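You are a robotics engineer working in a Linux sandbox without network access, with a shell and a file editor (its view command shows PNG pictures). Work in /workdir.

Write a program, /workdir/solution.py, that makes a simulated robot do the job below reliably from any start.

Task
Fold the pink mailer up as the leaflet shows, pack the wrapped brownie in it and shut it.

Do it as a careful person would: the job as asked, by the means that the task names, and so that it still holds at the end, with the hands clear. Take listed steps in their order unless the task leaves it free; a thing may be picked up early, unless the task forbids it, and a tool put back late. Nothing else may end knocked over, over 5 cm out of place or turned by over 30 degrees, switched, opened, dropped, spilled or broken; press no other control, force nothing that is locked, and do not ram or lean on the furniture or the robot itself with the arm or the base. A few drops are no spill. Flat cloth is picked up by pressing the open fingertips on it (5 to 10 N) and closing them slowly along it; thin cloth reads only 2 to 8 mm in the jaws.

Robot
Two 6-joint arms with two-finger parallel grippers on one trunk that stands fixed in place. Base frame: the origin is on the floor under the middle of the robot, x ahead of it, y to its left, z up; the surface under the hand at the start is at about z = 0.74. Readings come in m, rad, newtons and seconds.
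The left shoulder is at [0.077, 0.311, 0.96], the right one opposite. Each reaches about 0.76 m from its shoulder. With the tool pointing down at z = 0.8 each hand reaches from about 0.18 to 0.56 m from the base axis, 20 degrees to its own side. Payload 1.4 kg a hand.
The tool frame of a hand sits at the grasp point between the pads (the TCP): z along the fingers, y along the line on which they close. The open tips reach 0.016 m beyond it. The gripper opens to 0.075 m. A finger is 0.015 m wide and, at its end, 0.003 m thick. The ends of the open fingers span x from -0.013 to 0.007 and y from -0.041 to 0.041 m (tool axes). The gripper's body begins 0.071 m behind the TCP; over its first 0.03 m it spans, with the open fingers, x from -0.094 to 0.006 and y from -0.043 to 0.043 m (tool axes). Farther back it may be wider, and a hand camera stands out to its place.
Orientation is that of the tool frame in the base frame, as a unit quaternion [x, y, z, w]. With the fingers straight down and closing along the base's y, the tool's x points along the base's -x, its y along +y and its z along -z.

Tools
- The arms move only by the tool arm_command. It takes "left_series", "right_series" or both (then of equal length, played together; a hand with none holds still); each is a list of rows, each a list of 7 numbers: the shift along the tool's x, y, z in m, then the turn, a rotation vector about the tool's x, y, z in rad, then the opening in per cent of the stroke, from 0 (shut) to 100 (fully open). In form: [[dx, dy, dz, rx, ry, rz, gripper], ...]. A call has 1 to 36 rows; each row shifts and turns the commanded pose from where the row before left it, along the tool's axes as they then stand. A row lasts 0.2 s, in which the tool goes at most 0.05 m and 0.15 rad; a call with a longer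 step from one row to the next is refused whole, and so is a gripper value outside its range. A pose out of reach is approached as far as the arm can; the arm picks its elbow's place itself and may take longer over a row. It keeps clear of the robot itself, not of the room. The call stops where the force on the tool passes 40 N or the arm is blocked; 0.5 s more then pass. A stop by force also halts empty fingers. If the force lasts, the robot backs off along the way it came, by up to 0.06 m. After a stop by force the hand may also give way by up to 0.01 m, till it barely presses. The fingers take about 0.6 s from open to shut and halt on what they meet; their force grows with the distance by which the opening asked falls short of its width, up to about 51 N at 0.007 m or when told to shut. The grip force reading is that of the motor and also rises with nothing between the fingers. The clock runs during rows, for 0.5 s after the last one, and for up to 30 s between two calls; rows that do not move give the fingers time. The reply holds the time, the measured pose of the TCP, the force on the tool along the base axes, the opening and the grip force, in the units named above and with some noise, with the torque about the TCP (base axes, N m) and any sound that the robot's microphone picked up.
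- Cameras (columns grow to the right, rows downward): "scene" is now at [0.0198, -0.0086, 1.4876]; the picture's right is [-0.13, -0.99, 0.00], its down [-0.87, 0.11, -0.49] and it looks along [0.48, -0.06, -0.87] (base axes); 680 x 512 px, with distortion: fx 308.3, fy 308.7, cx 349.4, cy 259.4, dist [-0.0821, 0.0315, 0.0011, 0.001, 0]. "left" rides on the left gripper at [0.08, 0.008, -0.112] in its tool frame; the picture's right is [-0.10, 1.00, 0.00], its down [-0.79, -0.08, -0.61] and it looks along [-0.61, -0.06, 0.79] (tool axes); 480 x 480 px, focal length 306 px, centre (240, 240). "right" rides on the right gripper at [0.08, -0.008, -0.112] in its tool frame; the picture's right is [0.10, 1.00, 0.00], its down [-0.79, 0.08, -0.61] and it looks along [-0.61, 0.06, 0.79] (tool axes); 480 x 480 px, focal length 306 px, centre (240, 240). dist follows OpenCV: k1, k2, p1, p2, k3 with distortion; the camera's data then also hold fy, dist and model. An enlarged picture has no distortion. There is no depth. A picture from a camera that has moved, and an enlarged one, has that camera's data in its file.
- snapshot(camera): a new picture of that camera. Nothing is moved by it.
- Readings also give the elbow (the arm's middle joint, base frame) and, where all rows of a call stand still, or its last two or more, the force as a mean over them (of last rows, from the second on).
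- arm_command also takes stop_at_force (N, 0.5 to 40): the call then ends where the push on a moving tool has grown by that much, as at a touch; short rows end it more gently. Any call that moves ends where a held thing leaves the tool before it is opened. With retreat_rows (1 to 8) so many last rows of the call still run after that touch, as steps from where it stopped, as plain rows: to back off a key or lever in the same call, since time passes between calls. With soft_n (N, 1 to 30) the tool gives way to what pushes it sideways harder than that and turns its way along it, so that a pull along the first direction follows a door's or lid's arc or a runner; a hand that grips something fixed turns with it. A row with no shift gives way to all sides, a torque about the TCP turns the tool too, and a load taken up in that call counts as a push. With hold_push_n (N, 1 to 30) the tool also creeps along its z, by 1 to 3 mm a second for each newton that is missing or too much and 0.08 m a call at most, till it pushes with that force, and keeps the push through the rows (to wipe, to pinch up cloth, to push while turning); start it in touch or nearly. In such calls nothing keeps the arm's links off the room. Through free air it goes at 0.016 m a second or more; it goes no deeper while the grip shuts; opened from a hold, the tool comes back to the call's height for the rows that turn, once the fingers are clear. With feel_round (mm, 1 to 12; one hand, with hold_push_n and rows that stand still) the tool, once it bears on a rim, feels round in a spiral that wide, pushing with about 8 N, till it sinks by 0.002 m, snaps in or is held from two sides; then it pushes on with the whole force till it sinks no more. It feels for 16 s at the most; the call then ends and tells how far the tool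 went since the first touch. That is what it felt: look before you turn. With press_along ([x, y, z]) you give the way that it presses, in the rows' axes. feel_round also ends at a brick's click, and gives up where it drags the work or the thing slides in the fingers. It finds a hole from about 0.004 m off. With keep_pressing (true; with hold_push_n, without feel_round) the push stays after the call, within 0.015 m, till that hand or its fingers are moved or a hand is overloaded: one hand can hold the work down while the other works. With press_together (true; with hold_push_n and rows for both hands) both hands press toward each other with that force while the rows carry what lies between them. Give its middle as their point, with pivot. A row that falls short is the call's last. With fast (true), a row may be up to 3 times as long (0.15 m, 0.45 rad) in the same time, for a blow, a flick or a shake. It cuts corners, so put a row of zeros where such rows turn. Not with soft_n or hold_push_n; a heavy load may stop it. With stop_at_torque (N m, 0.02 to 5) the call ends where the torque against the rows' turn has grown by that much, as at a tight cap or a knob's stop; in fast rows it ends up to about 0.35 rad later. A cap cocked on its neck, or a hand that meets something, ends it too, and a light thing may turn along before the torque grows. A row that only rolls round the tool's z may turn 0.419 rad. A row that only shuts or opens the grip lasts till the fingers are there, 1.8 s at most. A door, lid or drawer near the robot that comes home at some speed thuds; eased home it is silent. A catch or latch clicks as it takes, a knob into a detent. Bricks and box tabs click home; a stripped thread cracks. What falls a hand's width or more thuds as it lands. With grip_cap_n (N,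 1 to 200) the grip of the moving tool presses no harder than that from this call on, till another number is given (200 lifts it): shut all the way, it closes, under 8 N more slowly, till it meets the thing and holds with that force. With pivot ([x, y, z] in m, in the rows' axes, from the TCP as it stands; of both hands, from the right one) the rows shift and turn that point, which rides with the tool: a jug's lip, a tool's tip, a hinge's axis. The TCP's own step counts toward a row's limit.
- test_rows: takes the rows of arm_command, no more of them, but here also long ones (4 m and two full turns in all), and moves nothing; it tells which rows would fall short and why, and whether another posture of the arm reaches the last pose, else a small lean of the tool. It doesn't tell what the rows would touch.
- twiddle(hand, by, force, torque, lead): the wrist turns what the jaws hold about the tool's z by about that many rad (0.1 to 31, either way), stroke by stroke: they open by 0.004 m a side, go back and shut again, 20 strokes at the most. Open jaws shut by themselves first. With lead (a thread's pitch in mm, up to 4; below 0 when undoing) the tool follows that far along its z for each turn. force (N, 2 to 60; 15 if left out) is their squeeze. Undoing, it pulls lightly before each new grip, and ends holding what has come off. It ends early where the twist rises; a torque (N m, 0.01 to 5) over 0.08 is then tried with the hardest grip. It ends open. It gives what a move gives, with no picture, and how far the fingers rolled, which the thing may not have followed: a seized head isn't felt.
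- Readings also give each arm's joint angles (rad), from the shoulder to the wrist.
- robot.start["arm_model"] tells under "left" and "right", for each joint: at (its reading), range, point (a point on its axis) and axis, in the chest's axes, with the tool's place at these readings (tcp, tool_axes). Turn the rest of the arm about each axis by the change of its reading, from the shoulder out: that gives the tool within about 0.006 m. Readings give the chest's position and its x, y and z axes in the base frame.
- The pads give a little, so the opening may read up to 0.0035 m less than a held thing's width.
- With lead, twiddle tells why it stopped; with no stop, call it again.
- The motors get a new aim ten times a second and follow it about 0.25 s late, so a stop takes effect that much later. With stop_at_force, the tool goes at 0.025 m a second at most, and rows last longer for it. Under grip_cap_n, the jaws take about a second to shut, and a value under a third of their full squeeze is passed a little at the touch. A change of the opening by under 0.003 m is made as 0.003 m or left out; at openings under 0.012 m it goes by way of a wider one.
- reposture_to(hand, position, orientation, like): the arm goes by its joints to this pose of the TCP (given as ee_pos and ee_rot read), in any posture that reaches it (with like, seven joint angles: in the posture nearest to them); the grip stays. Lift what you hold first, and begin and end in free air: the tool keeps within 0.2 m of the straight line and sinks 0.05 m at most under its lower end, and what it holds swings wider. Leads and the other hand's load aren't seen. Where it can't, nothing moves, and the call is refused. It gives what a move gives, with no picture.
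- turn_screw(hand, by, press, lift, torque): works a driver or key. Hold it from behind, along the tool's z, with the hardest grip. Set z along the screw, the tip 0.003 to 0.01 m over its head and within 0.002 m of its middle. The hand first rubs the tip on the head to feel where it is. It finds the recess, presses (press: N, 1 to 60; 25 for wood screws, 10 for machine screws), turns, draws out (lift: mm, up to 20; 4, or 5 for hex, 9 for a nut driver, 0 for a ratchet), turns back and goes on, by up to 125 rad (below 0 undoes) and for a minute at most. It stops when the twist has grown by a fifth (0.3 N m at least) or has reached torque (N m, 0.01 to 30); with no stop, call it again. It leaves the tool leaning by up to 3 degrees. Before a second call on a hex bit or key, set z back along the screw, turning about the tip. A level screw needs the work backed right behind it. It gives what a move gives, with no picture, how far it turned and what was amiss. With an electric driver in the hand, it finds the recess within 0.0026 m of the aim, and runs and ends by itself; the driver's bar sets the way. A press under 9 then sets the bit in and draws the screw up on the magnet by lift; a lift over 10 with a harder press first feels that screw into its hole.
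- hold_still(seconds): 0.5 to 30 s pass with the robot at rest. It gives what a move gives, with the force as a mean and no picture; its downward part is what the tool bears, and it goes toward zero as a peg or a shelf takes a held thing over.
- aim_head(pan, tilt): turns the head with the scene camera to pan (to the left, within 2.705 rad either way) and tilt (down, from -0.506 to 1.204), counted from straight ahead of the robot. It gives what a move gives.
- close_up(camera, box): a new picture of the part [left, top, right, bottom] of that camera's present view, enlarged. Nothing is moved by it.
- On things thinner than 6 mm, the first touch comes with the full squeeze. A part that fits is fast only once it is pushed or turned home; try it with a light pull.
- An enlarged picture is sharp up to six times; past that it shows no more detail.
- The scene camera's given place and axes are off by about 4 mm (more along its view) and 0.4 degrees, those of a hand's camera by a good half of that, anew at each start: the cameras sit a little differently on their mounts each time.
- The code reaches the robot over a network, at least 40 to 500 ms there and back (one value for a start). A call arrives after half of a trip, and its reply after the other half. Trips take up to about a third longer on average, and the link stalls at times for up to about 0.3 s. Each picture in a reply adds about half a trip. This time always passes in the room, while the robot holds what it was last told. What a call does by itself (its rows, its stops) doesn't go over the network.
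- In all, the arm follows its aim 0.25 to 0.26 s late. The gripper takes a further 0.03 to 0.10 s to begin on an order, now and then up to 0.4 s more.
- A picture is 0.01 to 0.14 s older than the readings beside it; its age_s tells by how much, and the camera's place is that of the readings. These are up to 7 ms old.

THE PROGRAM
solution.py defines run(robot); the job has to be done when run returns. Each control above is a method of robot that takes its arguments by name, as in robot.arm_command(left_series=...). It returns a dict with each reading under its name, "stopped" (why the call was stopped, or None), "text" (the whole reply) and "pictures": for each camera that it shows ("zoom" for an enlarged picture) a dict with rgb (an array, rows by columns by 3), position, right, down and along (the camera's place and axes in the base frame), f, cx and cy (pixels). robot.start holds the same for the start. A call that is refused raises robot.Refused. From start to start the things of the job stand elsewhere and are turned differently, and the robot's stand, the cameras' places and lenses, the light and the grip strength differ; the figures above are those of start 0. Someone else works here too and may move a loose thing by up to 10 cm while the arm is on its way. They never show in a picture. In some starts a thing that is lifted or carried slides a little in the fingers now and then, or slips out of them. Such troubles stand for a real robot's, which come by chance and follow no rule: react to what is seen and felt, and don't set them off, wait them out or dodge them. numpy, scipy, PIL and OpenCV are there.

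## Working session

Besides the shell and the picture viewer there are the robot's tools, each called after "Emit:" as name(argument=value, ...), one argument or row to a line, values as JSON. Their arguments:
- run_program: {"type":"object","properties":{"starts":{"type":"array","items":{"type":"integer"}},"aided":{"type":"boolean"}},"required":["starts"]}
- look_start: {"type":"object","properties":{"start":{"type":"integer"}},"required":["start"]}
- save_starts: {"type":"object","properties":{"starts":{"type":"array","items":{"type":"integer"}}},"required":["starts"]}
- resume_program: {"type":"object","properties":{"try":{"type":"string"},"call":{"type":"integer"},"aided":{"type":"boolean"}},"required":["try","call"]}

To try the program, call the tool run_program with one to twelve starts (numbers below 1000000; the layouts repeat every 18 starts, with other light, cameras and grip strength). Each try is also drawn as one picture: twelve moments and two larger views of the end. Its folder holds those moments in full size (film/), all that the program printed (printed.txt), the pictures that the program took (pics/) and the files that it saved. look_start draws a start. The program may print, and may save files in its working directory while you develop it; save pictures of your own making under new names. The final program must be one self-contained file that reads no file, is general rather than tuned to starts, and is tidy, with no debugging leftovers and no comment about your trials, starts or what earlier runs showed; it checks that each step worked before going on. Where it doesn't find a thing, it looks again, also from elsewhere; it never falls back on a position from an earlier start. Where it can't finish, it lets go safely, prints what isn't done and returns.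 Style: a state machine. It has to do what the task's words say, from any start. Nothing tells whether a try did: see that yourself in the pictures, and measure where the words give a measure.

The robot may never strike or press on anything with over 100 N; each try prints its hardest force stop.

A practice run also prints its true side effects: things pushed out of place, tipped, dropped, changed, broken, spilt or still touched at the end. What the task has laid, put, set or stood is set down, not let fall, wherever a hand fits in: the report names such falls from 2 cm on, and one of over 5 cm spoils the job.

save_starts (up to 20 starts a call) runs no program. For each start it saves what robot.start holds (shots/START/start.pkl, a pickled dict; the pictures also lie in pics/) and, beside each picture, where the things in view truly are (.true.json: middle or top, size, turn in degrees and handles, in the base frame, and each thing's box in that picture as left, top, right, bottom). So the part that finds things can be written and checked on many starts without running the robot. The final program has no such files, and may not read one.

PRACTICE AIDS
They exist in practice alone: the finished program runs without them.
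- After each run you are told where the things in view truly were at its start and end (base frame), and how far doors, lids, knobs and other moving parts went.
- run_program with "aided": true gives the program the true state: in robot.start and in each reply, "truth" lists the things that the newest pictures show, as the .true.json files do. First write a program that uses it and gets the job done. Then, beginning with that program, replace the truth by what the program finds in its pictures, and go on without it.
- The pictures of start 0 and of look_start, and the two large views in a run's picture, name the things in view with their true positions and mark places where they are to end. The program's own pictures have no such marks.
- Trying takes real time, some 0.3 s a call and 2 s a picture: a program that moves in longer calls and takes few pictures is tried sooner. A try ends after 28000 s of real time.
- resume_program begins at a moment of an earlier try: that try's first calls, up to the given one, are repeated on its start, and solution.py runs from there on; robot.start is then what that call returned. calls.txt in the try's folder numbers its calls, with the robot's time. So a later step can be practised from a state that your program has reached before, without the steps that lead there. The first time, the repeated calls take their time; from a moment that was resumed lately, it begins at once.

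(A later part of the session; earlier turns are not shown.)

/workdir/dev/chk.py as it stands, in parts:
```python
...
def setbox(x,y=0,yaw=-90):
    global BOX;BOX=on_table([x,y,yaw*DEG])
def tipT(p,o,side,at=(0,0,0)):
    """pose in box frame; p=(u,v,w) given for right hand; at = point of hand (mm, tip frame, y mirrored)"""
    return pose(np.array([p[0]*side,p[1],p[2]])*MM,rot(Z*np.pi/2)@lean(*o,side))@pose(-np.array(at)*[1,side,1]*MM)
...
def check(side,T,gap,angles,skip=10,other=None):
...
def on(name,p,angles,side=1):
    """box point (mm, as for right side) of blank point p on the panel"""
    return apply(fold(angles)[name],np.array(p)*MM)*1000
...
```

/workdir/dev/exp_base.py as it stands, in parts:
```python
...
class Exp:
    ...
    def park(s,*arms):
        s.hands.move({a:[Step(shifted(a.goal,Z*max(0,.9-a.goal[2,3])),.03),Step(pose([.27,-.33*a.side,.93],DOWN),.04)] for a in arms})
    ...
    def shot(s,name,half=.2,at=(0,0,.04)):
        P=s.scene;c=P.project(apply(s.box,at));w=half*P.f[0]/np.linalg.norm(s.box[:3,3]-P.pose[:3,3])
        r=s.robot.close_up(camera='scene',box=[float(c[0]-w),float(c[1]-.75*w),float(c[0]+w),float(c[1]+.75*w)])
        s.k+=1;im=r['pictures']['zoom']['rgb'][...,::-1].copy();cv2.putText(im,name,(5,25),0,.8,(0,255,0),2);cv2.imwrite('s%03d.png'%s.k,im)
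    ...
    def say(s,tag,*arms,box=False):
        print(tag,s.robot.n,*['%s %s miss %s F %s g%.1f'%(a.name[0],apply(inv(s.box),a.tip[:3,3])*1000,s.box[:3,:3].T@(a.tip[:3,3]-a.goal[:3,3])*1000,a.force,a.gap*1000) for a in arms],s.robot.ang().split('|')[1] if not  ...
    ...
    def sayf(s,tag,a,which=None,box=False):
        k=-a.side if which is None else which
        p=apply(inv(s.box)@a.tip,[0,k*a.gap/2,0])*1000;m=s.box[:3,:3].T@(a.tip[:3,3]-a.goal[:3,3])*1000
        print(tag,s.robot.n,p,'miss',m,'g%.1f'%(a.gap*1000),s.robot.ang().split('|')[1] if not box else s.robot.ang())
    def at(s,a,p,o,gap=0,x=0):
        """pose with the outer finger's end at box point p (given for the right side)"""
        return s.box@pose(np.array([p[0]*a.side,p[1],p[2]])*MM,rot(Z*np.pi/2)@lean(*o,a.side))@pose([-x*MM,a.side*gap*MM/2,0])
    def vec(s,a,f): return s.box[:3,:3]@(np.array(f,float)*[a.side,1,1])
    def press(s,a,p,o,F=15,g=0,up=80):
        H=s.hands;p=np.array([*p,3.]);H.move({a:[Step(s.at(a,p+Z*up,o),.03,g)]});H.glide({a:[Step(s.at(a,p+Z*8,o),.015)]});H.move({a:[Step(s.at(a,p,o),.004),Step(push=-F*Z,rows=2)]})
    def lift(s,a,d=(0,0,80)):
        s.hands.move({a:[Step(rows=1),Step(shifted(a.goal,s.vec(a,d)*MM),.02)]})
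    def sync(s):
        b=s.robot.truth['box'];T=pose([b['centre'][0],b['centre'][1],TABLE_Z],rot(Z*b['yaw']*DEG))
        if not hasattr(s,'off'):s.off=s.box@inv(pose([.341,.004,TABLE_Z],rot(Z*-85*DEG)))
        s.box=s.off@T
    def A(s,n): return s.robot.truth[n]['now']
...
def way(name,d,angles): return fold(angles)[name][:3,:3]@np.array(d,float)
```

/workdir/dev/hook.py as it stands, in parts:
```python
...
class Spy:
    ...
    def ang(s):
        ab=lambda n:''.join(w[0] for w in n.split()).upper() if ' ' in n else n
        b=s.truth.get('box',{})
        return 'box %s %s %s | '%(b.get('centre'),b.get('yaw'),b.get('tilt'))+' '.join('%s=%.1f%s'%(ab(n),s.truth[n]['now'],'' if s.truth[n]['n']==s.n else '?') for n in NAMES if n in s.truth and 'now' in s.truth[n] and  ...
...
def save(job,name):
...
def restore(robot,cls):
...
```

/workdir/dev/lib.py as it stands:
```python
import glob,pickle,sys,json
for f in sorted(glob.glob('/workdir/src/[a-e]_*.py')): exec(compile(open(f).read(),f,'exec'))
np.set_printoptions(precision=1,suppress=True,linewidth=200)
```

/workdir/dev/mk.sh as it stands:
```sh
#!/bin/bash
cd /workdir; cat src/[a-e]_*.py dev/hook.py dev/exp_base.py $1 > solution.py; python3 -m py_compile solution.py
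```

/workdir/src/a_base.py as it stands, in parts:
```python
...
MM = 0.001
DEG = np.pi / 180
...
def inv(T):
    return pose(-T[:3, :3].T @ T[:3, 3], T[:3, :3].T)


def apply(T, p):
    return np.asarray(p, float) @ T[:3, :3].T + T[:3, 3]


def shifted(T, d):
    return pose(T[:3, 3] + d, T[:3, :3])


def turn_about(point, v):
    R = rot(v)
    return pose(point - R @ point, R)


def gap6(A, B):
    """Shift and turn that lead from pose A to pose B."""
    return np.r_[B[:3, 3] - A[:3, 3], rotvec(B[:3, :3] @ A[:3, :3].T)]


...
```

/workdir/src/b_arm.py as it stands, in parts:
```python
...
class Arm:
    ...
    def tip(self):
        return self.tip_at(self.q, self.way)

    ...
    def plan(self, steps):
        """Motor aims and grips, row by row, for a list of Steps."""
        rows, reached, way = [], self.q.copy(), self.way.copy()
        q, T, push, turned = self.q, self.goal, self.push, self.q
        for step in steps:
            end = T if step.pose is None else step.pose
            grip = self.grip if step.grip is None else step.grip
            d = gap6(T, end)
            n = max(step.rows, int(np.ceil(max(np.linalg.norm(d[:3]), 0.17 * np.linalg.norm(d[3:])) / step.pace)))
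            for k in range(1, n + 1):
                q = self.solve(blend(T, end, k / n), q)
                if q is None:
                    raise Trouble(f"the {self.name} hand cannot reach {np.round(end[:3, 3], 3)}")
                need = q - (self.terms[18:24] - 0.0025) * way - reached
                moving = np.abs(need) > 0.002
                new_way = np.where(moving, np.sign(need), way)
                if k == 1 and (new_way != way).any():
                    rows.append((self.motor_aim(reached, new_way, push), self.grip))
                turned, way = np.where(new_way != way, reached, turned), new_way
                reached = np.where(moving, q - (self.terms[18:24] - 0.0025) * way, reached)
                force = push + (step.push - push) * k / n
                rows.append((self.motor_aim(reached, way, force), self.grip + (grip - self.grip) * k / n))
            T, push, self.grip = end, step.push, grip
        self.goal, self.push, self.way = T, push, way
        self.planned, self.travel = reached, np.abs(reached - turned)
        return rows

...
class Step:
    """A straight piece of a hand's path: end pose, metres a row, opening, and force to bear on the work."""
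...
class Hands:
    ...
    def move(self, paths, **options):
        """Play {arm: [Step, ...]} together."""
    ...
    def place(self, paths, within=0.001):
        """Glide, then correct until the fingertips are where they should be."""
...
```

```bash
cd /workdir; cat > dev/e.py <<'E'
def run(robot):
    s,tag=restore(robot,Exp)
    L,R=s.left,s.right;H=s.hands;a=L
    s.press(R,(40,0),(25,0,0),25);s.press(L,(70,0),(10,0,0),10);s.say('hold',L,box=True)
    for mu in(.3,.5,.7,.9,1.1,1.3,1.6):
        H.move({a:[Step(push=s.vec(a,(10*mu,0,-10)),rows=4)]});s.say('mu%.1f'%mu,a)
        if abs(apply(inv(s.box),a.tip[:3,3])[0])>.085:break
    s.lift(L);s.lift(R);s.park(L);s.sync()
    s.press(R,(0,0),(0,0,0),10,g=100);s.say('drag',R,box=True);T=R.goal
    for d in(10,20,30,40,50):
        H.move({R:[Step(shifted(T,Y*d*MM),.003,push=-10*Z)]});s.say('d%d'%d,R,box=True)
    T=R.goal
    for d in(5,10,15):
        H.move({R:[Step(turn_about(T[:3,3],-Z*d*DEG)@T,.003,push=-10*Z)]});print(gap6(R.tip,R.goal)[5]/DEG,s.robot.ang())
E
dev/mk.sh dev/e.py
```

```text
(no output)
```

Emit:
resume_program(
  try="007_start5",
  call=44,
  aided=true,
)

```text
start 5: the program ran to its end; ended at 185 s after 26 calls; force stops 0; side effects: mailer is still touched; picture: runs/018_start5/film.png
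truly, at the start (base frame, m): pink mailer middle [0.341, 0.004, 0.741], turned -85.0 degrees; wrapped brownie middle [0.446, -0.252, 0.754], turned -179.0 degrees; pink mailer inside top [0.345, 0.005, 0.743], turned -85.0 degrees; pink mailer left outer wall middle [0.33, 0.121, 0.741], turned to -0.0 degrees (shut 90.0, open 0.0); pink mailer left wall top middle [0.327, 0.153, 0.741], turned to 0.0 degrees (shut 90.0, open 0.0); pink mailer left front ear middle [0.247, 0.106, 0.741], turned to -0.0 degrees (shut 90.0, open 0.0); pink mailer left inner wall middle [0.324, 0.185, 0.741], turned to 0.0 degrees (shut 90.0, open 0.0); pink mailer left back ear middle [0.415, 0.121, 0.741], turned to 0.0 degrees (shut 90.0, open 0.0); pink mailer front wall middle [0.256, -0.003, 0.741], turned to 0.0 degrees (shut 90.0, open 0.0); pink mailer back wall middle [0.426, 0.012, 0.741], turned to -0.0 degrees (shut 90.0, open 0.0); pink mailer left lid wing middle [0.501, 0.117, 0.741], turned to 0.0 degrees (shut 90.0, open 0.0); pink mailer lid middle [0.509, 0.02, 0.741], turned to -0.0 degrees (shut 90.0, open 0.0); pink mailer right outer wall middle [0.351, -0.113, 0.741], turned to -0.0 degrees (shut 90.0, open 0.0); pink mailer right front ear middle [0.267, -0.113, 0.741], turned to -0.0 degrees (shut 90.0, open 0.0); pink mailer right back ear middle [0.434, -0.098, 0.741], turned to 0.0 degrees (shut 90.0, open 0.0); pink mailer right wall top middle [0.354, -0.145, 0.741], turned to 0.0 degrees (shut 90.0, open 0.0)
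truly, at the end (base frame, m): pink mailer middle [0.339, 0.034, 0.741], turned -86.0 degrees; pink mailer inside top [0.343, 0.034, 0.743], turned -86.0 degrees; pink mailer front wall middle [0.254, 0.029, 0.742], turned to 0.1 degrees (shut 90.0, open 0.0); pink mailer back wall middle [0.425, 0.04, 0.742], turned to 0.1 degrees (shut 90.0, open 0.0); pink mailer left outer wall middle [0.331, 0.151, 0.742], turned to 0.1 degrees (shut 90.0, open 0.0); pink mailer right outer wall middle [0.347, -0.083, 0.742], turned to 0.0 degrees (shut 90.0, open 0.0); pink mailer left front ear middle [0.248, 0.138, 0.742], turned to 0.0 degrees (shut 90.0, open 0.0); pink mailer left back ear middle [0.416, 0.149, 0.742], turned to 0.0 degrees (shut 90.0, open 0.0); pink mailer right front ear middle [0.262, -0.081, 0.742], turned to 0.0 degrees (shut 90.0, open 0.0); pink mailer left wall top middle [0.329, 0.184, 0.742], turned to -0.0 degrees (shut 90.0, open 0.0); pink mailer right back ear middle [0.43, -0.07, 0.742], turned to 0.0 degrees (shut 90.0, open 0.0); pink mailer right wall top middle [0.349, -0.115, 0.742], turned to 0.0 degrees (shut 90.0, open 0.0); pink mailer left inner wall middle [0.327, 0.215, 0.742], turned to -0.0 degrees (shut 90.0, open 0.0); pink mailer lid middle [0.508, 0.045, 0.742], turned to -0.0 degrees (shut 90.0, open 0.0); pink mailer right inner wall middle [0.351, -0.147, 0.742], turned to 0.0 degrees (shut 90.0, open 0.0); pink mailer left lid wing middle [0.503, 0.143, 0.742], turned to 0.0 degrees (shut 90.0, open 0.0)
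truly, parts that move: pink mailer left outer wall turns from 90 (shut) to 0 (open) degrees: -0 at the start, -0 to 0.1 on the way, 0.1 at the end; pink mailer left wall top turns from 90 (shut) to 0 (open) degrees: 0 at the start, 0 to 0 on the way, -0 at the end; pink mailer left front ear turns from 90 (shut) to 0 (open) degrees: -0 at the start, -0 to -0 on the way, 0 at the end; pink mailer left inner wall turns from 90 (shut) to 0 (open) degrees: 0 at the start, 0 to 0 on the way, -0 at the end; pink mailer left back ear turns from 90 (shut) to 0 (open) degrees: 0 at the start, 0 to 0 on the way, 0 at the end; pink mailer front wall turns from 90 (shut) to 0 (open) degrees: 0 at the start, 0 to 0.1 on the way, 0.1 at the end; pink mailer back wall turns from 90 (shut) to 0 (open) degrees: -0 at the start, -0 to 0.1 on the way, 0.1 at the end; pink mailer left lid wing turns from 90 (shut) to 0 (open) degrees: 0 at the start, 0 to 0 on the way, 0 at the end
restored /workdir/state/cal_44_129.5_234929139.pkl 0.0000
hold 50 l [-70.7  -1.1   2. ] miss [-0.7 -1.1 -1. ] F [ 2.4 -1.8 13.1] g0.0 box [0.341, 0.004, 0.741] -85.0 0 | 
mu0.3 51 l [-72.3  -1.5   1. ] miss [-2.3 -1.5 -2. ] F [-7.1  0.7 12.6] g0.0  
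mu0.5 52 l [-73.1  -1.8   0.5] miss [-3.1 -1.8 -2.5] F [-0.2 -3.7  2.5] g0.0  
mu0.7 53 l [-75.3  -2.1   0.6] miss [-5.3 -2.1 -2.4] F [ 0.1 -5.2  3.9] g0.0  
mu0.9 54 l [-78.4  -1.    0.2] miss [-8.4 -1.  -2.8] F [ 3.2 -5.5  4.8] g0.0  
mu1.1 55 l [-84.3  -0.8   0.2] miss [-14.3  -0.8  -2.8] F [ 1.6 -7.1  6.6] g0.0  
mu1.3 56 l [-89.6  -0.6   0.3] miss [-19.6  -0.6  -2.7] F [ 1.9 -8.4  2.4] g0.0  
drag 62 r [-0.  -0.   0.6] miss [-0.  -0.  -2.4] F [ 2.5  2.7 13.1] g74.8 box [0.341, 0.004, 0.741] -85.0 0 | 
d10 63 r [-0.5  0.1  0.9] miss [ 9.4 -0.7 -2.1] F [ -5.9 -11.7  12.2] g74.6 box [0.341, 0.004, 0.741] -85.0 0 | 
d20 64 r [-4.3 -0.2  1.2] miss [15.6 -1.9 -1.8] F [ -5.8 -12.4  11.9] g74.6 box [0.341, 0.007, 0.741] -85.0 0 | 
d30 65 r [-13.    0.4   1.4] miss [16.9 -2.1 -1.6] F [ -6.4 -11.    8.3] g74.6 box [0.34, 0.015, 0.741] -85.0 0 | 
d40 66 r [-21.9   0.4   1.7] miss [18.  -3.  -1.3] F [ -6.6 -12.7  14.5] g74.6 box [0.34, 0.022, 0.741] -86.0 0 | 
d50 67 r [-31.4   1.3   1.9] miss [18.4 -3.  -1.1] F [ -6.7 -13.4  12.2] g74.6 box [0.339, 0.03, 0.741] -86.0 0 | 
-0.9151716161022538 box [0.339, 0.033, 0.741] -86.0 0 | 
-1.4126023039781985 box [0.339, 0.034, 0.741] -86.0 0 | 
-1.4960313279811412 box [0.339, 0.034, 0.741] -86.0 0 |
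```

```bash
cd /workdir
cat > dev/e.py <<'E'
def run(robot):
    s,tag=restore(robot,Exp)
    L,R=s.left,s.right;H=s.hands;a=L;v=78
    for l0,fol,N,g in((10,0,6,75),(25,1,6,75),(10,0,10,75),(15,0,6,0),(3,0,6,75)):
        o=(l0,0,0)
        H.move({a:[Step(s.at(a,(145,v,40),o,g),.03,g/.75)]})
        H.place({a:[Step(s.at(a,(141+3*(g==0),v,6),o,g),.015)]})
        H.move({a:[Step(s.at(a,(140+3*(g==0),v,0),o,g),.003,push=-1*Z,rows=2),Step(s.at(a,(136+3*(g==0),v,0),o,g),.003,push=s.vec(a,(-N,0,-1.5)),rows=4)]});s.sayf('in %s'%[l0,fol,N,g],a)
        def st(t):
            an={'right back ear':t};k=min(1,t/8)
            return Step(s.at(a,on('right back ear',(136+3*(g==0),v,0),an),(l0-fol*t,0,0),g),.003,push=s.vec(a,way('right back ear',(-N,0,.9*k),an)))
        for t0,t1 in((0,16),(16,24),(24,32)):
            H.move({a:[st(x) for x in np.arange(t0+2,t1+1,2)]});s.sayf('  arc',a)
            if s.A('left back ear')<10:break
        H.move({a:[Step(rows=2),Step(shifted(a.goal,s.vec(a,(20,0,8))*MM),.005)]});r=s.A('left back ear')
        if r>1:
            H.move({a:[Step(s.at(a,(125,v,45),(10,0,0),75),.02,100),Step(s.at(a,(125,v,2),(10,0,0),75),.01,push=-3*Z),Step(rows=2,push=-3*Z),Step(s.at(a,(125,v,30),(10,0,0),75),.005)]});print('  set',r,'flattened',s.A('left back ear'))
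E
dev/mk.sh dev/e.py
```

```text
(no output)
```

Emit:
resume_program(
  try="012_start5",
  call=47,
  aided=true,
)

```text
start 5: the program ran to its end; ended at 257 s after 49 calls; force stops 0; side effects: mailer is still touched; picture: runs/019_start5/film.png
truly, at the start (base frame, m): pink mailer middle [0.341, 0.004, 0.741], turned -85.0 degrees; wrapped brownie middle [0.446, -0.252, 0.754], turned -179.0 degrees; pink mailer inside top [0.345, 0.005, 0.743], turned -85.0 degrees; pink mailer left outer wall middle [0.33, 0.121, 0.741], turned to -0.0 degrees (shut 90.0, open 0.0); pink mailer left wall top middle [0.327, 0.153, 0.741], turned to 0.0 degrees (shut 90.0, open 0.0); pink mailer left front ear middle [0.247, 0.106, 0.741], turned to -0.0 degrees (shut 90.0, open 0.0); pink mailer left inner wall middle [0.324, 0.185, 0.741], turned to 0.0 degrees (shut 90.0, open 0.0); pink mailer left back ear middle [0.415, 0.121, 0.741], turned to 0.0 degrees (shut 90.0, open 0.0); pink mailer front wall middle [0.256, -0.003, 0.741], turned to 0.0 degrees (shut 90.0, open 0.0); pink mailer back wall middle [0.426, 0.012, 0.741], turned to -0.0 degrees (shut 90.0, open 0.0); pink mailer left lid wing middle [0.501, 0.117, 0.741], turned to 0.0 degrees (shut 90.0, open 0.0); pink mailer lid middle [0.509, 0.02, 0.741], turned to -0.0 degrees (shut 90.0, open 0.0); pink mailer right outer wall middle [0.351, -0.113, 0.741], turned to -0.0 degrees (shut 90.0, open 0.0); pink mailer right front ear middle [0.267, -0.113, 0.741], turned to -0.0 degrees (shut 90.0, open 0.0); pink mailer right back ear middle [0.434, -0.098, 0.741], turned to 0.0 degrees (shut 90.0, open 0.0); pink mailer right wall top middle [0.354, -0.145, 0.741], turned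 to 0.0 degrees (shut 90.0, open 0.0)
truly, at the end (base frame, m): pink mailer middle [0.341, 0.004, 0.741], turned -85.0 degrees; wrapped brownie middle [0.446, -0.252, 0.754], turned -179.0 degrees; pink mailer inside top [0.345, 0.004, 0.743], turned -85.0 degrees; pink mailer left back ear middle [0.416, 0.11, 0.762], turned to 55.3 degrees (shut 90.0, open 0.0); pink mailer right outer wall middle [0.351, -0.113, 0.742], turned to 0.1 degrees (shut 90.0, open 0.0); pink mailer back wall middle [0.426, 0.011, 0.741], turned to 0.0 degrees (shut 90.0, open 0.0); pink mailer front wall middle [0.256, -0.003, 0.742], turned to 0.1 degrees (shut 90.0, open 0.0); pink mailer left outer wall middle [0.331, 0.121, 0.742], turned to 0.0 degrees (shut 90.0, open 0.0); pink mailer left lid wing middle [0.502, 0.116, 0.742], turned to -0.0 degrees (shut 90.0, open 0.0); pink mailer left wall top middle [0.328, 0.153, 0.742], turned to -0.0 degrees (shut 90.0, open 0.0); pink mailer right back ear middle [0.434, -0.098, 0.742], turned to 0.0 degrees (shut 90.0, open 0.0); pink mailer right front ear middle [0.266, -0.113, 0.742], turned to 0.0 degrees (shut 90.0, open 0.0); pink mailer right wall top middle [0.354, -0.146, 0.742], turned to -0.0 degrees (shut 90.0, open 0.0); pink mailer left inner wall middle [0.326, 0.185, 0.742], turned to -0.0 degrees (shut 90.0, open 0.0); pink mailer lid middle [0.51, 0.018, 0.742], turned to -0.0 degrees (shut 90.0, open 0.0); pink mailer right inner wall middle [0.356, -0.177, 0.742], turned to -0.0 degrees (shut 90.0, open 0.0)
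truly, parts that move: pink mailer left outer wall turns from 90 (shut) to 0 (open) degrees: -0 at the start, -0 to -0 on the way, 0 at the end; pink mailer left wall top turns from 90 (shut) to 0 (open) degrees: 0 at the start, 0 to 0 on the way, -0 at the end; pink mailer left front ear turns from 90 (shut) to 0 (open) degrees: -0 at the start, -0 to -0 on the way, -0 at the end; pink mailer left inner wall turns from 90 (shut) to 0 (open) degrees: 0 at the start, 0 to 0 on the way, -0 at the end; pink mailer left back ear turns from 90 (shut) to 0 (open) degrees: 0 at the start, 0 to 84.8 on the way, 55.3 at the end; pink mailer front wall turns from 90 (shut) to 0 (open) degrees: 0 at the start, 0 to 0.1 on the way, 0.1 at the end; pink mailer back wall turns from 90 (shut) to 0 (open) degrees: -0 at the start, -0 to 1.1 on the way, 0 at the end; pink mailer left lid wing turns from 90 (shut) to 0 (open) degrees: 0 at the start, 0 to 0 on the way, -0 at the end
restored /workdir/state/heldR_47_137.6_235746207.pkl 0.0000
in [10, 0, 6, 75] 53 [-135.    77.9   -0.7] miss [ 0.9 -0.1 -0.1] g75.0  
  arc 54 [-132.5   77.9   12.8] miss [ 1.9 -0.1 -1. ] g75.0  LBE=15.6
  arc 55 [-131.4   78.    16.3] miss [ 0.7 -0.  -4.2] g75.0  LBE=19.6
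  arc 56 [-129.6   78.    21.8] miss [-0.6 -0.  -5.3] g75.0  LBE=26.0
  set 7.1 flattened 5.7
in [25, 1, 6, 75] 61 [-128.6   77.5    0.6] miss [ 7.  -0.7  1.5] g75.0  LBE=14.8
  arc 62 [-105.5   82.4   16.2] miss [28.1  4.   6. ] g75.0  LBE=56.7
  arc 63 [-100.7   85.3   18.2] miss [31.2  7.1  1.5] g75.0  LBE=66.8
  arc 64 [-96.9  85.6  19.8] miss [32.5  7.8 -3.1] g75.0  LBE=76.4
  set 40.0 flattened 20.0
in [10, 0, 10, 75] 69 [-94.3  80.8   4. ] miss [40.6  2.1  8.4] g75.0  LBE=61.9
  arc 70 [-87.8  83.4  11.9] miss [45.3  4.4  3.3] g75.0  back=1.1 LBE=72.6
  arc 71 [-85.9  84.   18. ] miss [44.8  5.1  2.8] g75.0  LBE=84.6
  arc 72 [-86.2  83.7  21.4] miss [41.5  4.8 -0.5] g75.0  LBE=84.8
  set 55.3 flattened 55.3
in [15, 0, 6, 0] 80 [-112.7   80.4    4.7] miss [26.3  2.4  4.7] g0.0  LBE=55.1
  arc 81 [-106.7   82.9   22.9] miss [30.6  4.9  8.1] g0.0  LBE=62.8
  arc 82 [-107.2   80.7   25.8] miss [27.7  2.7  3.8] g0.0  LBE=62.9
  arc 83 [-105.3   81.7   31.8] miss [26.3  3.7  3.1] g0.0  LBE=66.0
  set 55.3 flattened 55.3
in [3, 0, 6, 75] 91 [-106.5   76.7    0. ] miss [29.1 -1.4  3.7] g75.0  LBE=55.5
  arc 92 [-97.2  85.5  14. ] miss [36.8  7.2  4.6] g75.0  LBE=68.6
  arc 93 [-97.3  83.2  16.9] miss [34.5  4.8  0.5] g75.0  LBE=69.6
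  arc 94 [-97.7  82.7  20.2] miss [31.   4.4 -3. ] g75.0  LBE=69.9
  set 55.3 flattened 55.3
```

```bash
cd /workdir; python3 - <<'E'
s=open('src/b_arm.py').read()
s=s.replace("""        rows, reached, way = [], self.q.copy(), self.way.copy()
        q, T, push, turned = self.q, self.goal, self.push, self.q
""","""        rows, way = [], self.way
        reached = turned = q = self.planned if self.push.any() else self.q
        T, push = self.goal, self.push
""")
open('src/b_arm.py','w').write(s)
E
cat > dev/e.py <<'E'
def run(robot):
    s,tag=restore(robot,Exp)
    L,R=s.left,s.right;H=s.hands;a=L
    s.press(R,(20,35),(25,0,0),25);save(s,'holdW')
    for N,top,f in((5,30,10),(7,30,10),(5,30,5)):
        o=(10,f,0);v=180
        H.move({a:[Step(s.at(a,(135,v,40),o,75),.03,100)]})
        H.place({a:[Step(s.at(a,(129.5,v,6),o,75),.015)]})
        H.move({a:[Step(s.at(a,(129,v,1),o,75),.003,push=-1*Z,rows=2),Step(s.at(a,(124,v,1),o,75),.003,push=s.vec(a,(-N,0,-1.5)),rows=4)]});s.sayf('in',a,box=True)
        def st(t):
            k=min(1,t/12);an={'back':4*k,'lid':1.5*k,'right wing':t};n=min(N,(.09/.049-.6)/np.sin(t*DEG)+1)
            return Step(s.at(a,on('right wing',(124,v,1),an),o,75),.003,push=s.vec(a,(-n,0,.7*k)))
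        for t0,t1 in((0,12),(12,18),(18,24),(24,top)):
            H.move({a:[st(x) for x in np.arange(t0+1.5,t1+1,1.5)]});s.sayf('  arc',a)
            if s.A('left wing')<5:break
        H.move({a:[Step(rows=2),Step(shifted(a.goal,s.vec(a,(20,0,8))*MM),.005)]});s.sayf('off',a)
        if s.A('left wing')>4:break
    save(s,'w1')
E
dev/mk.sh dev/e.py
```

```text
(no output)
```

Emit:
resume_program(
  try="007_start5",
  call=44,
  aided=true,
)

```text
start 5: the program ran to its end; ended at 195 s after 33 calls; force stops 0; side effects: mailer is still touched; picture: runs/020_start5/film.png
truly, at the start (base frame, m): pink mailer middle [0.341, 0.004, 0.741], turned -85.0 degrees; wrapped brownie middle [0.446, -0.252, 0.754], turned -179.0 degrees; pink mailer inside top [0.345, 0.005, 0.743], turned -85.0 degrees; pink mailer left outer wall middle [0.33, 0.121, 0.741], turned to -0.0 degrees (shut 90.0, open 0.0); pink mailer left wall top middle [0.327, 0.153, 0.741], turned to 0.0 degrees (shut 90.0, open 0.0); pink mailer left front ear middle [0.247, 0.106, 0.741], turned to -0.0 degrees (shut 90.0, open 0.0); pink mailer left inner wall middle [0.324, 0.185, 0.741], turned to 0.0 degrees (shut 90.0, open 0.0); pink mailer left back ear middle [0.415, 0.121, 0.741], turned to 0.0 degrees (shut 90.0, open 0.0); pink mailer front wall middle [0.256, -0.003, 0.741], turned to 0.0 degrees (shut 90.0, open 0.0); pink mailer back wall middle [0.426, 0.012, 0.741], turned to -0.0 degrees (shut 90.0, open 0.0); pink mailer left lid wing middle [0.501, 0.117, 0.741], turned to 0.0 degrees (shut 90.0, open 0.0); pink mailer lid middle [0.509, 0.02, 0.741], turned to -0.0 degrees (shut 90.0, open 0.0); pink mailer right outer wall middle [0.351,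 -0.113, 0.741], turned to -0.0 degrees (shut 90.0, open 0.0); pink mailer right front ear middle [0.267, -0.113, 0.741], turned to -0.0 degrees (shut 90.0, open 0.0); pink mailer right back ear middle [0.434, -0.098, 0.741], turned to 0.0 degrees (shut 90.0, open 0.0); pink mailer right wall top middle [0.354, -0.145, 0.741], turned to 0.0 degrees (shut 90.0, open 0.0)
truly, at the end (base frame, m): pink mailer middle [0.342, 0.004, 0.741], turned -86.0 degrees; wrapped brownie middle [0.446, -0.252, 0.754], turned -179.0 degrees; pink mailer inside top [0.346, 0.004, 0.743], turned -86.0 degrees; pink mailer left lid wing middle [0.505, 0.114, 0.746], turned to 13.3 degrees (shut 90.0, open 0.0); pink mailer back wall middle [0.427, 0.01, 0.741], turned to 0.0 degrees (shut 90.0, open 0.0); pink mailer right back ear middle [0.433, -0.099, 0.741], turned to 0.0 degrees (shut 90.0, open 0.0); pink mailer right outer wall middle [0.35, -0.113, 0.742], turned to 0.2 degrees (shut 90.0, open 0.0); pink mailer left back ear middle [0.418, 0.12, 0.742], turned to 0.1 degrees (shut 90.0, open 0.0); pink mailer lid middle [0.511, 0.016, 0.742], turned to -0.0 degrees (shut 90.0, open 0.0); pink mailer front wall middle [0.257, -0.002, 0.742], turned to 0.1 degrees (shut 90.0, open 0.0); pink mailer right wall top middle [0.352, -0.145, 0.742], turned to -0.0 degrees (shut 90.0, open 0.0); pink mailer tuck flap middle [0.591, 0.022, 0.742], turned to -0.0 degrees (shut 90.0, open 0.0); pink mailer right front ear middle [0.265, -0.111, 0.742], turned to 0.0 degrees (shut 90.0, open 0.0); pink mailer left outer wall middle [0.333, 0.121, 0.742], turned to 0.0 degrees (shut 90.0, open 0.0); pink mailer right lid wing middle [0.518, -0.082, 0.742], turned to 0.1 degrees (shut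 90.0, open 0.0); pink mailer right inner wall middle [0.354, -0.177, 0.742], turned to -0.0 degrees (shut 90.0, open 0.0)
truly, parts that move: pink mailer left outer wall turns from 90 (shut) to 0 (open) degrees: -0 at the start, -0 to -0 on the way, 0 at the end; pink mailer left wall top turns from 90 (shut) to 0 (open) degrees: 0 at the start, 0 to 0 on the way, -0 at the end; pink mailer left front ear turns from 90 (shut) to 0 (open) degrees: -0 at the start, -0 to -0 on the way, -0 at the end; pink mailer left inner wall turns from 90 (shut) to 0 (open) degrees: 0 at the start, 0 to 0 on the way, 0 at the end; pink mailer left back ear turns from 90 (shut) to 0 (open) degrees: 0 at the start, 0 to 0.1 on the way, 0.1 at the end; pink mailer front wall turns from 90 (shut) to 0 (open) degrees: 0 at the start, 0 to 0.1 on the way, 0.1 at the end; pink mailer back wall turns from 90 (shut) to 0 (open) degrees: -0 at the start, -0 to 4.7 on the way, 0 at the end; pink mailer left lid wing turns from 90 (shut) to 0 (open) degrees: 0 at the start, 0 to 35.7 on the way, 13.3 at the end
restored /workdir/state/cal_44_129.5_234929139.pkl 0.0000
== ckpt holdW call 47 t 137.7
in 53 [-122.8  179.9    0.4] miss [ 1.2 -0.1 -0.7] g75.0 box [0.341, 0.004, 0.741] -85.0 0 | 
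  arc 54 [-121.8  179.2   18.5] miss [ 1.3  0.6 -2.5] g75.0  back=3.9 lid=1.3 LW=11.2
  arc 55 [-121.4  178.9   22. ] miss [ 0.5  0.7 -3.8] g75.0  back=4.7 lid=1.8 LW=12.6
  arc 56 [-101.1  176.5   36.4] miss [18.7 -1.9  7.6] g75.0  
off 57 [-138.7  178.2   38.2] miss [ 1.4  0.4 -0.3] g75.0  
in 63 [-121.6  179.     0.7] miss [ 2.3 -1.1  0.1] g75.0 box [0.341, 0.004, 0.741] -85.0 0 | 
  arc 64 [-117.1  180.4   21.5] miss [5.9 1.5 1.1] g75.0  back=2.6 lid=0.5 LW=18.7
  arc 65 [-95.4 176.6  32.7] miss [26.  -2.5  9.3] g75.0  LW=3.2
off 66 [-140.4  179.7   33.3] miss [ 1.4  1.5 -0.6] g75.0  LW=3.2
in 72 [-119.9  177.     0. ] miss [ 4.  -3.  -0.4] g75.0 box [0.342, 0.004, 0.741] -86.0 0 | LW=3.0
  arc 73 [-117.3  176.9   17.7] miss [ 5.7 -1.9 -2.8] g75.0  back=2.3 LW=19.6
  arc 74 [-114.6  176.1   24.3] miss [ 7.1 -2.3 -0.6] g75.0  back=2.8 LW=26.5
  arc 75 [-113.4  176.2   27.1] miss [ 6.6 -1.6 -2.4] g75.0  back=2.8 LW=30.2
  arc 76 [-110.9  175.5   33.4] miss [ 6.9 -1.9 -0.5] g75.0  back=3.7 lid=0.6 LW=35.7
off 77 [-136.   178.3   41.3] miss [ 1.9  0.9 -1.5] g75.0  LW=13.3
== ckpt w1 call 77 t 194.4
```

```bash
cd /workdir; cat > /tmp/p.py <<'E'
exec(open('/workdir/dev/chk.py').read().split("if __name__")[0])
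for x in(.33,.36):
  setbox(x);H1=tipT((45,-30,3),(35,25,90),1);H2=tipT((140,5,3),(50,5,0),1)
  print(check(1,H1,0,{'back':120,'lid':5}),'|',[check(1,H2,0,{'back':t,'lid':5}) for t in (60,90,130,168)],'|',[check(1,tipT((142,15,3),(50,0,0),1),0,{'back':88,'front':t}) for t in (90,130,168)])
  for th,u,r in((0,105,175),(30,105,170),(60,90,165),(90,70,160),(120,60,160),(150,60,160),(168,60,160)):
    an={'back':th,'lid':5};print(th,check(-1,tipT(on('lid',(u,r,-4),an),(50,0,0),-1),0,an,other=(H1 if th<=120 else H2,0)))
E
python3 /tmp/p.py
cat > dev/e.py <<'E'
def run(robot):
    s,tag=restore(robot,Exp)
    L,R=s.left,s.right;H=s.hands;a=L;s.sync()
    s.lift(R,(0,0,40));s.press(R,(45,-30),(35,25,90),15,up=40)
    o=(50,0,0)
    H.move({a:[Step(s.at(a,(145,172,30),o),.02,0)]});H.place({a:[Step(s.at(a,(138,172,4),o),.01)]})
    H.move({a:[Step(s.at(a,(110,172,4),o),.004,push=s.vec(a,(-1.5,0,0)))]});s.say('under',a)
    def st(t,F=1.3):
        an={'back':t,'lid':5*F/1.3};p=(np.interp(t,[0,30,60,90,120],[108,105,90,70,60]),np.interp(t,[0,90],[172,160]),-4)
        p=on('lid',p,an);p[2]=max(p[2],4)
        return Step(s.at(a,p,o),.012,push=s.vec(a,way('lid',(0,0,F),an)))
    for t0,t1 in((0,15),(15,40),(40,80),(80,118)):
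        H.move({a:[st(t) for t in np.linspace(t0,t1,9)[1:]]});s.say('p1',a,box=True)
    s.shot('p1')
    H.move({a:[st(t,1.3*max(0,t-62)/56) for t in np.linspace(118,50,12)[1:]]});s.say('rel',a,box=True)
    s.lift(R,(0,0,30));s.press(R,(140,5),(50,5,0),20,up=30);s.shot('h2')
    H.move({a:[st(t,1.3*np.clip((t-62)/56,0,1)) for t in np.linspace(50,166,24)[1:]]+[Step(rows=2,push=-1.3*Z)]});s.say('p2',a,box=True);s.shot('p2')
    H.move({a:[st(t,1.3*max(0,t-88)/78) for t in np.linspace(166,78,14)[1:]]});s.say('rel',a,box=True)
    H.move({a:[Step(shifted(a.goal,s.vec(a,(110,0,0))*MM),.02)]});s.lift(R,(20,0,60));s.shot('end');s.say('end',box=True);save(s,'back')
E
dev/mk.sh dev/e.py
```

```text
J3:0.41 lid:-1@87 tuck:-0@102 floor:3@11 tab6 link-8 | ['J5:0.68 Rtop:3@11 Rinner:3@11 Router:5@11 tab6', 'J5:0.68 Rtop:3@11 Rinner:3@11 Router:5@11 tab6', 'J5:0.68 Rtop:3@11 Rinner:3@11 Router:5@11 tab6', 'J5:0.68 Rtop:3@11 Rinner:3@11 Router:5@11 tab6'] | ['J5:0.67 Rinner:3@11 Rtop:3@11 Router:7@11 tab6', 'J5:0.67 Rinner:3@11 Rtop:3@11 Router:7@11 tab6', 'J5:0.67 Rinner:3@11 Rtop:3@11 Router:7@11 tab6']
0 J5:0.67 Lwing:-1@15 tab5 hand231
30 J5:0.67 Lwing:-1@15 tab61 hand223
60 J5:0.68 Lwing:-1@13 tab98 hand176
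90 J5:0.70 Lwing:-1@11 lid:-1@11 tab109 hand120
120 J5:0.72 lid:1@11 Lwing:3@15 tab95 hand83
150 J3:0.69 lid:5@11 Lwing:7@13 tab58 hand205
168 J3:0.63 lid:7@11 Lwing:8@11 tab28 plate33 hand202
J3:0.49 lid:-1@87 tuck:-0@102 floor:3@11 tab6 link-8 | ['J5:0.68 Rtop:3@11 Rinner:3@11 Router:5@11 tab6', 'J5:0.68 Rtop:3@11 Rinner:3@11 Router:5@11 tab6', 'J5:0.68 Rtop:3@11 Rinner:3@11 Router:5@11 tab6', 'J5:0.68 Rtop:3@11 Rinner:3@11 Router:5@11 tab6'] | ['J5:0.66 Rinner:3@11 Rtop:3@11 Router:7@11 tab6', 'J5:0.66 Rinner:3@11 Rtop:3@11 Router:7@11 tab6', 'J5:0.66 Rinner:3@11 Rtop:3@11 Router:7@11 tab6']
0 J5:0.67 Lwing:-1@15 tab5 hand231
30 J5:0.67 Lwing:-1@15 tab61 hand223
60 J5:0.68 Lwing:-1@13 tab98 hand176
90 J5:0.69 Lwing:-1@11 lid:-1@11 tab109 hand120
120 J5:0.71 lid:1@11 Lwing:3@15 tab95 hand83
150 J5:0.72 lid:5@11 Lwing:7@13 tab58 hand205
168 J5:0.72 lid:7@11 Lwing:8@11 tab28 hand202
```

Emit:
resume_program(
  try="020_start5",
  call=77,
  aided=true,
)

```text
start 5: the program ran to its end; ended at 258 s after 24 calls; force stops 0; side effects: none; picture: runs/021_start5/film.png
truly, at the start (base frame, m): pink mailer middle [0.341, 0.004, 0.741], turned -85.0 degrees; wrapped brownie middle [0.446, -0.252, 0.754], turned -179.0 degrees; pink mailer inside top [0.345, 0.005, 0.743], turned -85.0 degrees; pink mailer left outer wall middle [0.33, 0.121, 0.741], turned to -0.0 degrees (shut 90.0, open 0.0); pink mailer left wall top middle [0.327, 0.153, 0.741], turned to 0.0 degrees (shut 90.0, open 0.0); pink mailer left front ear middle [0.247, 0.106, 0.741], turned to -0.0 degrees (shut 90.0, open 0.0); pink mailer left inner wall middle [0.324, 0.185, 0.741], turned to 0.0 degrees (shut 90.0, open 0.0); pink mailer left back ear middle [0.415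, 0.121, 0.741], turned to 0.0 degrees (shut 90.0, open 0.0); pink mailer front wall middle [0.256, -0.003, 0.741], turned to 0.0 degrees (shut 90.0, open 0.0); pink mailer back wall middle [0.426, 0.012, 0.741], turned to -0.0 degrees (shut 90.0, open 0.0); pink mailer left lid wing middle [0.501, 0.117, 0.741], turned to 0.0 degrees (shut 90.0, open 0.0); pink mailer lid middle [0.509, 0.02, 0.741], turned to -0.0 degrees (shut 90.0, open 0.0); pink mailer right outer wall middle [0.351, -0.113, 0.741], turned to -0.0 degrees (shut 90.0, open 0.0); pink mailer right front ear middle [0.267, -0.113, 0.741], turned to -0.0 degrees (shut 90.0, open 0.0); pink mailer right back ear middle [0.434, -0.098, 0.741], turned to 0.0 degrees (shut 90.0, open 0.0); pink mailer right wall top middle [0.354, -0.145, 0.741], turned to 0.0 degrees (shut 90.0, open 0.0)
truly, at the end (base frame, m): pink mailer middle [0.346, 0.004, 0.742], turned -88.0 degrees; wrapped brownie middle [0.446, -0.252, 0.754], turned -179.0 degrees; pink mailer inside top [0.35, 0.004, 0.743], turned -88.0 degrees; pink mailer right inner wall middle [0.352, -0.178, 0.742], turned to -0.0 degrees (shut 90.0, open 0.0); pink mailer right wall top middle [0.351, -0.146, 0.742], turned to 0.8 degrees (shut 90.0, open 0.0); pink mailer right outer wall middle [0.35, -0.114, 0.742], turned to -0.0 degrees (shut 90.0, open 0.0); pink mailer right back ear middle [0.434, -0.103, 0.742], turned to 0.0 degrees (shut 90.0, open 0.0); pink mailer right front ear middle [0.266, -0.109, 0.742], turned to 0.0 degrees (shut 90.0, open 0.0); pink mailer left inner wall middle [0.34, 0.185, 0.742], turned to -0.0 degrees (shut 90.0, open 0.0); pink mailer left wall top middle [0.341, 0.154, 0.742], turned to -0.0 degrees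 (shut 90.0, open 0.0); pink mailer left back ear middle [0.426, 0.116, 0.742], turned to 0.3 degrees (shut 90.0, open 0.0); pink mailer left outer wall middle [0.342, 0.121, 0.742], turned to 0.1 degrees (shut 90.0, open 0.0); pink mailer left lid wing middle [0.513, 0.107, 0.747], turned to 13.8 degrees (shut 90.0, open 0.0); pink mailer right lid wing middle [0.52, -0.089, 0.742], turned to 0.3 degrees (shut 90.0, open 0.0); pink mailer back wall middle [0.432, 0.007, 0.742], turned to 0.1 degrees (shut 90.0, open 0.0); pink mailer front wall middle [0.261, 0.001, 0.742], turned to 0.1 degrees (shut 90.0, open 0.0)
truly, parts that move: pink mailer left outer wall turns from 90 (shut) to 0 (open) degrees: -0 at the start, -0 to 0.2 on the way, 0.1 at the end; pink mailer left wall top turns from 90 (shut) to 0 (open) degrees: 0 at the start, 0 to 0 on the way, -0 at the end; pink mailer left front ear turns from 90 (shut) to 0 (open) degrees: -0 at the start, -0 to 0.2 on the way, 0.2 at the end; pink mailer left inner wall turns from 90 (shut) to 0 (open) degrees: 0 at the start, 0 to 0 on the way, -0 at the end; pink mailer left back ear turns from 90 (shut) to 0 (open) degrees: 0 at the start, 0 to 0.3 on the way, 0.3 at the end; pink mailer front wall turns from 90 (shut) to 0 (open) degrees: 0 at the start, 0 to 0.1 on the way, 0.1 at the end; pink mailer back wall turns from 90 (shut) to 0 (open) degrees: -0 at the start, -0 to 7 on the way, 0.1 at the end; pink mailer left lid wing turns from 90 (shut) to 0 (open) degrees: 0 at the start, 0 to 35.7 on the way, 13.8 at the end
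restored /workdir/state/w1_77_194.4_237642863.pkl 0.0000
under 84 l [-112.2  173.4    2.6] miss [-2.2  1.4 -1.4] F [12.5  3.7 -4.7] g0.0  LW=17.6
p1 85 l [-109.   168.    27.6] miss [-2.5  1.4 -2.7] F [13.7  2.8 -6.3] g0.0 box [0.344, 0.004, 0.741] -87.0 0 | back=7.0 lid=2.9 LW=29.4
p1 86 l [-101.9  139.8   70.2] miss [-1.9 -1.9 -1.6] F [13.   1.2 -2.9] g0.0 box [0.345, 0.003, 0.741] -88.0 0 | LW=13.8
p1 87 l [-77.4  68.  102.5] miss [-0.7 -8.1 -2.3] F [10.   1.7 -2.7] g0.0 box [0.345, 0.003, 0.741] -88.0 0 | LW=13.8
p1 88 l [-62.8   0.6  90.6] miss [-2.1 -8.5 -3.3] F [ 8.8  0.7 -2.5] g0.0 box [0.345, 0.003, 0.741] -88.0 0 | LW=13.8
rel 90 l [-94.3 130.   80.9] miss [ 0.7 -0.7 -0.4] F [-12.5  -0.7   0.9] g0.0 box [0.345, 0.003, 0.741] -88.0 0 | LW=13.8
p2 96 l [-62.7 -45.9  24. ] miss [-2.7 -2.1 -4.1] F [2.7 2.1 3.9] g0.0 box [0.346, 0.004, 0.741] -88.0 0 | RT=0.8 LW=13.8?
rel 98 l [-76.8  83.7 102.7] miss [ 1.2 -0.  -0.5] F [-10.3  -1.2   1.1] g0.0 box [0.346, 0.004, 0.741] -88.0 0 | RT=0.8 LW=13.8
end 101 box [0.346, 0.004, 0.742] -88.0 0 | RT=0.8 LW=13.8
== ckpt back call 101 t 257.3
```

```bash
cd /workdir; cat > dev/e.py <<'E'
def run(robot):
    s,tag=restore(robot,Exp)
    L,R=s.left,s.right;H=s.hands;a=L;s.sync()
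    s.lift(R,(0,0,40));s.press(R,(45,-30),(35,25,90),22,up=40);s.say('hold',R,box=True)
    o=(57,0,0)
    H.move({a:[Step(s.at(a,(145,175,30),o),.02,0)]});H.place({a:[Step(s.at(a,(138,175,5),o),.01)]})
    H.move({a:[Step(s.at(a,(108,175,5),o),.004,push=s.vec(a,(-1,0,0)))]});s.say('under',a,box=True)
    def st(t,F=1.3):
        an={'back':t,'lid':5*F/1.3*min(1,t/10)};p=(np.interp(t,[0,10,30,60,120],[108,95,80,70,60]),np.interp(t,[0,90],[175,160]),-4)
        p=on('lid',p,an);p[2]=max(p[2],5)
        return Step(s.at(a,p,(np.interp(t,[0,15,50,110],[57,72,72,50]),0,0)),.012,push=s.vec(a,way('lid',(0,0,F),an)))
    for t0,t1 in((0,15),(15,40),(40,80),(80,112)):
        H.move({a:[st(t) for t in np.linspace(t0,t1,9)[1:]]});s.say('p1',a,box=True)
        if s.A('back')<4:return
    s.shot('p1')
    H.move({a:[st(t,1.3*max(0,t-58)/54) for t in np.linspace(112,48,12)[1:]]});s.say('rel',a,box=True)
    s.lift(R,(0,0,30));s.press(R,(135,5),(50,5,0),20,up=30);s.shot('h2')
    H.move({a:[st(t,1.3*np.clip((t-58)/54,0,1)) for t in np.linspace(48,166,24)[1:]]+[Step(rows=2,push=-1.3*Z)]});s.say('p2',a,box=True);s.shot('p2')
    H.move({a:[st(t,1.3*max(0,t-88)/78) for t in np.linspace(166,78,14)[1:]]});s.say('rel',a,box=True)
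    H.move({a:[Step(shifted(a.goal,s.vec(a,(110,0,0))*MM),.02)]});s.lift(R,(20,0,60));s.shot('end');s.say('end',box=True);save(s,'back')
E
dev/mk.sh dev/e.py
```

```text
(no output)
```

Emit:
resume_program(
  try="020_start5",
  call=77,
  aided=true,
)

```text
start 5: the program ran to its end; ended at 263 s after 26 calls; force stops 0; side effects: none; picture: runs/022_start5/film.png
truly, at the start (base frame, m): pink mailer middle [0.341, 0.004, 0.741], turned -85.0 degrees; wrapped brownie middle [0.446, -0.252, 0.754], turned -179.0 degrees; pink mailer inside top [0.345, 0.005, 0.743], turned -85.0 degrees; pink mailer left outer wall middle [0.33, 0.121, 0.741], turned to -0.0 degrees (shut 90.0, open 0.0); pink mailer left wall top middle [0.327, 0.153, 0.741], turned to 0.0 degrees (shut 90.0, open 0.0); pink mailer left front ear middle [0.247, 0.106, 0.741], turned to -0.0 degrees (shut 90.0, open 0.0); pink mailer left inner wall middle [0.324, 0.185, 0.741], turned to 0.0 degrees (shut 90.0, open 0.0); pink mailer left back ear middle [0.415, 0.121, 0.741], turned to 0.0 degrees (shut 90.0, open 0.0); pink mailer front wall middle [0.256, -0.003, 0.741], turned to 0.0 degrees (shut 90.0, open 0.0); pink mailer back wall middle [0.426, 0.012, 0.741], turned to -0.0 degrees (shut 90.0, open 0.0); pink mailer left lid wing middle [0.501, 0.117, 0.741], turned to 0.0 degrees (shut 90.0, open 0.0); pink mailer lid middle [0.509, 0.02, 0.741], turned to -0.0 degrees (shut 90.0, open 0.0); pink mailer right outer wall middle [0.351, -0.113, 0.741], turned to -0.0 degrees (shut 90.0, open 0.0); pink mailer right front ear middle [0.267, -0.113, 0.741], turned to -0.0 degrees (shut 90.0, open 0.0); pink mailer right back ear middle [0.434, -0.098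, 0.741], turned to 0.0 degrees (shut 90.0, open 0.0); pink mailer right wall top middle [0.354, -0.145, 0.741], turned to 0.0 degrees (shut 90.0, open 0.0)
truly, at the end (base frame, m): pink mailer middle [0.346, 0.004, 0.741], turned -88.0 degrees; wrapped brownie middle [0.446, -0.252, 0.754], turned -179.0 degrees; pink mailer inside top [0.35, 0.004, 0.743], turned -88.0 degrees; pink mailer right wall top middle [0.351, -0.146, 0.742], turned to 0.9 degrees (shut 90.0, open 0.0); pink mailer right inner wall middle [0.352, -0.178, 0.742], turned to -0.0 degrees (shut 90.0, open 0.0); pink mailer right outer wall middle [0.35, -0.114, 0.741], turned to -0.0 degrees (shut 90.0, open 0.0); pink mailer right lid wing middle [0.402, -0.093, 0.853], turned to 0.0 degrees (shut 90.0, open 0.0); pink mailer right back ear middle [0.412, -0.104, 0.769], turned to -1.3 degrees (shut 90.0, open 0.0); pink mailer left lid wing middle [0.39, 0.103, 0.851], turned to 15.4 degrees (shut 90.0, open 0.0); pink mailer left back ear middle [0.404, 0.116, 0.769], turned to -1.3 degrees (shut 90.0, open 0.0); pink mailer right front ear middle [0.265, -0.109, 0.742], turned to 1.2 degrees (shut 90.0, open 0.0); pink mailer left inner wall middle [0.339, 0.185, 0.742], turned to -0.0 degrees (shut 90.0, open 0.0); pink mailer left wall top middle [0.34, 0.153, 0.742], turned to -0.0 degrees (shut 90.0, open 0.0); pink mailer left outer wall middle [0.341, 0.121, 0.742], turned to 0.0 degrees (shut 90.0, open 0.0); pink mailer lid middle [0.399, 0.006, 0.852], turned to 24.6 degrees (shut 90.0, open 0.0); pink mailer back wall middle [0.407, 0.006, 0.77], turned to 79.6 degrees (shut 90.0, open 0.0)
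truly, parts that move: pink mailer left outer wall turns from 90 (shut) to 0 (open) degrees: -0 at the start, -0 to 0.1 on the way, 0 at the end; pink mailer left wall top turns from 90 (shut) to 0 (open) degrees: 0 at the start, 0 to 0 on the way, -0 at the end; pink mailer left front ear turns from 90 (shut) to 0 (open) degrees: -0 at the start, -0 to 0.1 on the way, 0.1 at the end; pink mailer left inner wall turns from 90 (shut) to 0 (open) degrees: 0 at the start, 0 to 0 on the way, -0 at the end; pink mailer left back ear turns from 90 (shut) to 0 (open) degrees: 0 at the start, -7.8 to 0.1 on the way, -1.3 at the end; pink mailer front wall turns from 90 (shut) to 0 (open) degrees: 0 at the start, 0 to 0.1 on the way, 0.1 at the end; pink mailer back wall turns from 90 (shut) to 0 (open) degrees: -0 at the start, -0 to 115.1 on the way, 79.6 at the end; pink mailer left lid wing turns from 90 (shut) to 0 (open) degrees: 0 at the start, 0 to 32.9 on the way, 15.4 at the end
restored /workdir/state/w1_77_194.4_237642863.pkl 0.0000
hold 81 r [ 49.7 -39.4  -4.4] miss [ 4.7 -9.4 -7.4] F [-0.9  0.7 24. ] g0.0 box [0.342, 0.005, 0.741] -86.0 0 | LW=13.3
under 86 l [-110.5  174.     2.8] miss [-2.5 -1.  -2.2] F [13.2  5.7 -6.2] g0.0 box [0.343, 0.005, 0.741] -86.0 0 | LW=19.9
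p1 87 l [-94.9 168.   25.7] miss [-3.6 -0.9 -5.5] F [10.4  3.8 -6.9] g0.0 box [0.343, 0.005, 0.741] -86.0 0 | back=7.5 lid=3.1 LW=28.9
p1 88 l [-86.6 149.7  63.9] miss [-9.9  6.8 -9.1] F [11.5  6.6 -6.8] g0.0 box [0.345, 0.003, 0.742] -88.0 0 | back=30.2 lid=7.2 LW=32.9
p1 89 l [-73.2  81.4 103.8] miss [-6.6  5.3 -1.3] F [ 9.8  3.6 -4.2] g0.0 box [0.345, 0.003, 0.741] -88.0 0 | back=80.5 lid=7.0 LW=16.2
p1 90 l [-62.5  19.   97.7] miss [-1.2 -0.1 -0.6] F [10.9  1.  -1.9] g0.0 box [0.345, 0.003, 0.741] -88.0 0 | back=115.1 lid=6.5 LW=15.4
rel 92 l [-72.9 132.9  78. ] miss [ 1.1 -1.6 -1.9] F [-10.1  -1.3   4.2] g0.0 box [0.345, 0.003, 0.741] -88.0 0 | back=54.9 lid=1.0 LW=15.4
p2 98 l [-57.9 -41.6  32.3] miss [2.1 2.2 4.3] F [1.4 1.1 6.6] g0.0 box [0.346, 0.004, 0.741] -88.0 0 | back=54.9? lid=49.4 RFE=1.2 RBE=-7.6 RT=0.9 LBE=-7.5 LW=15.4
rel 100 l [-66.2  82.6 102.8] miss [ 0.8 -1.2 -0.8] F [-9.4 -1.4  2.9] g0.0 box [0.346, 0.004, 0.741] -88.0 0 | back=79.7 lid=24.6 RFE=1.2 RBE=-1.3 RT=0.9 LBE=-1.3 LW=15.4
end 103 box [0.346, 0.004, 0.741] -88.0 0 | back=79.6 lid=24.6 RFE=1.2 RBE=-1.3 RT=0.9 LBE=-1.3 LW=15.4
== ckpt back call 103 t 262.1
```

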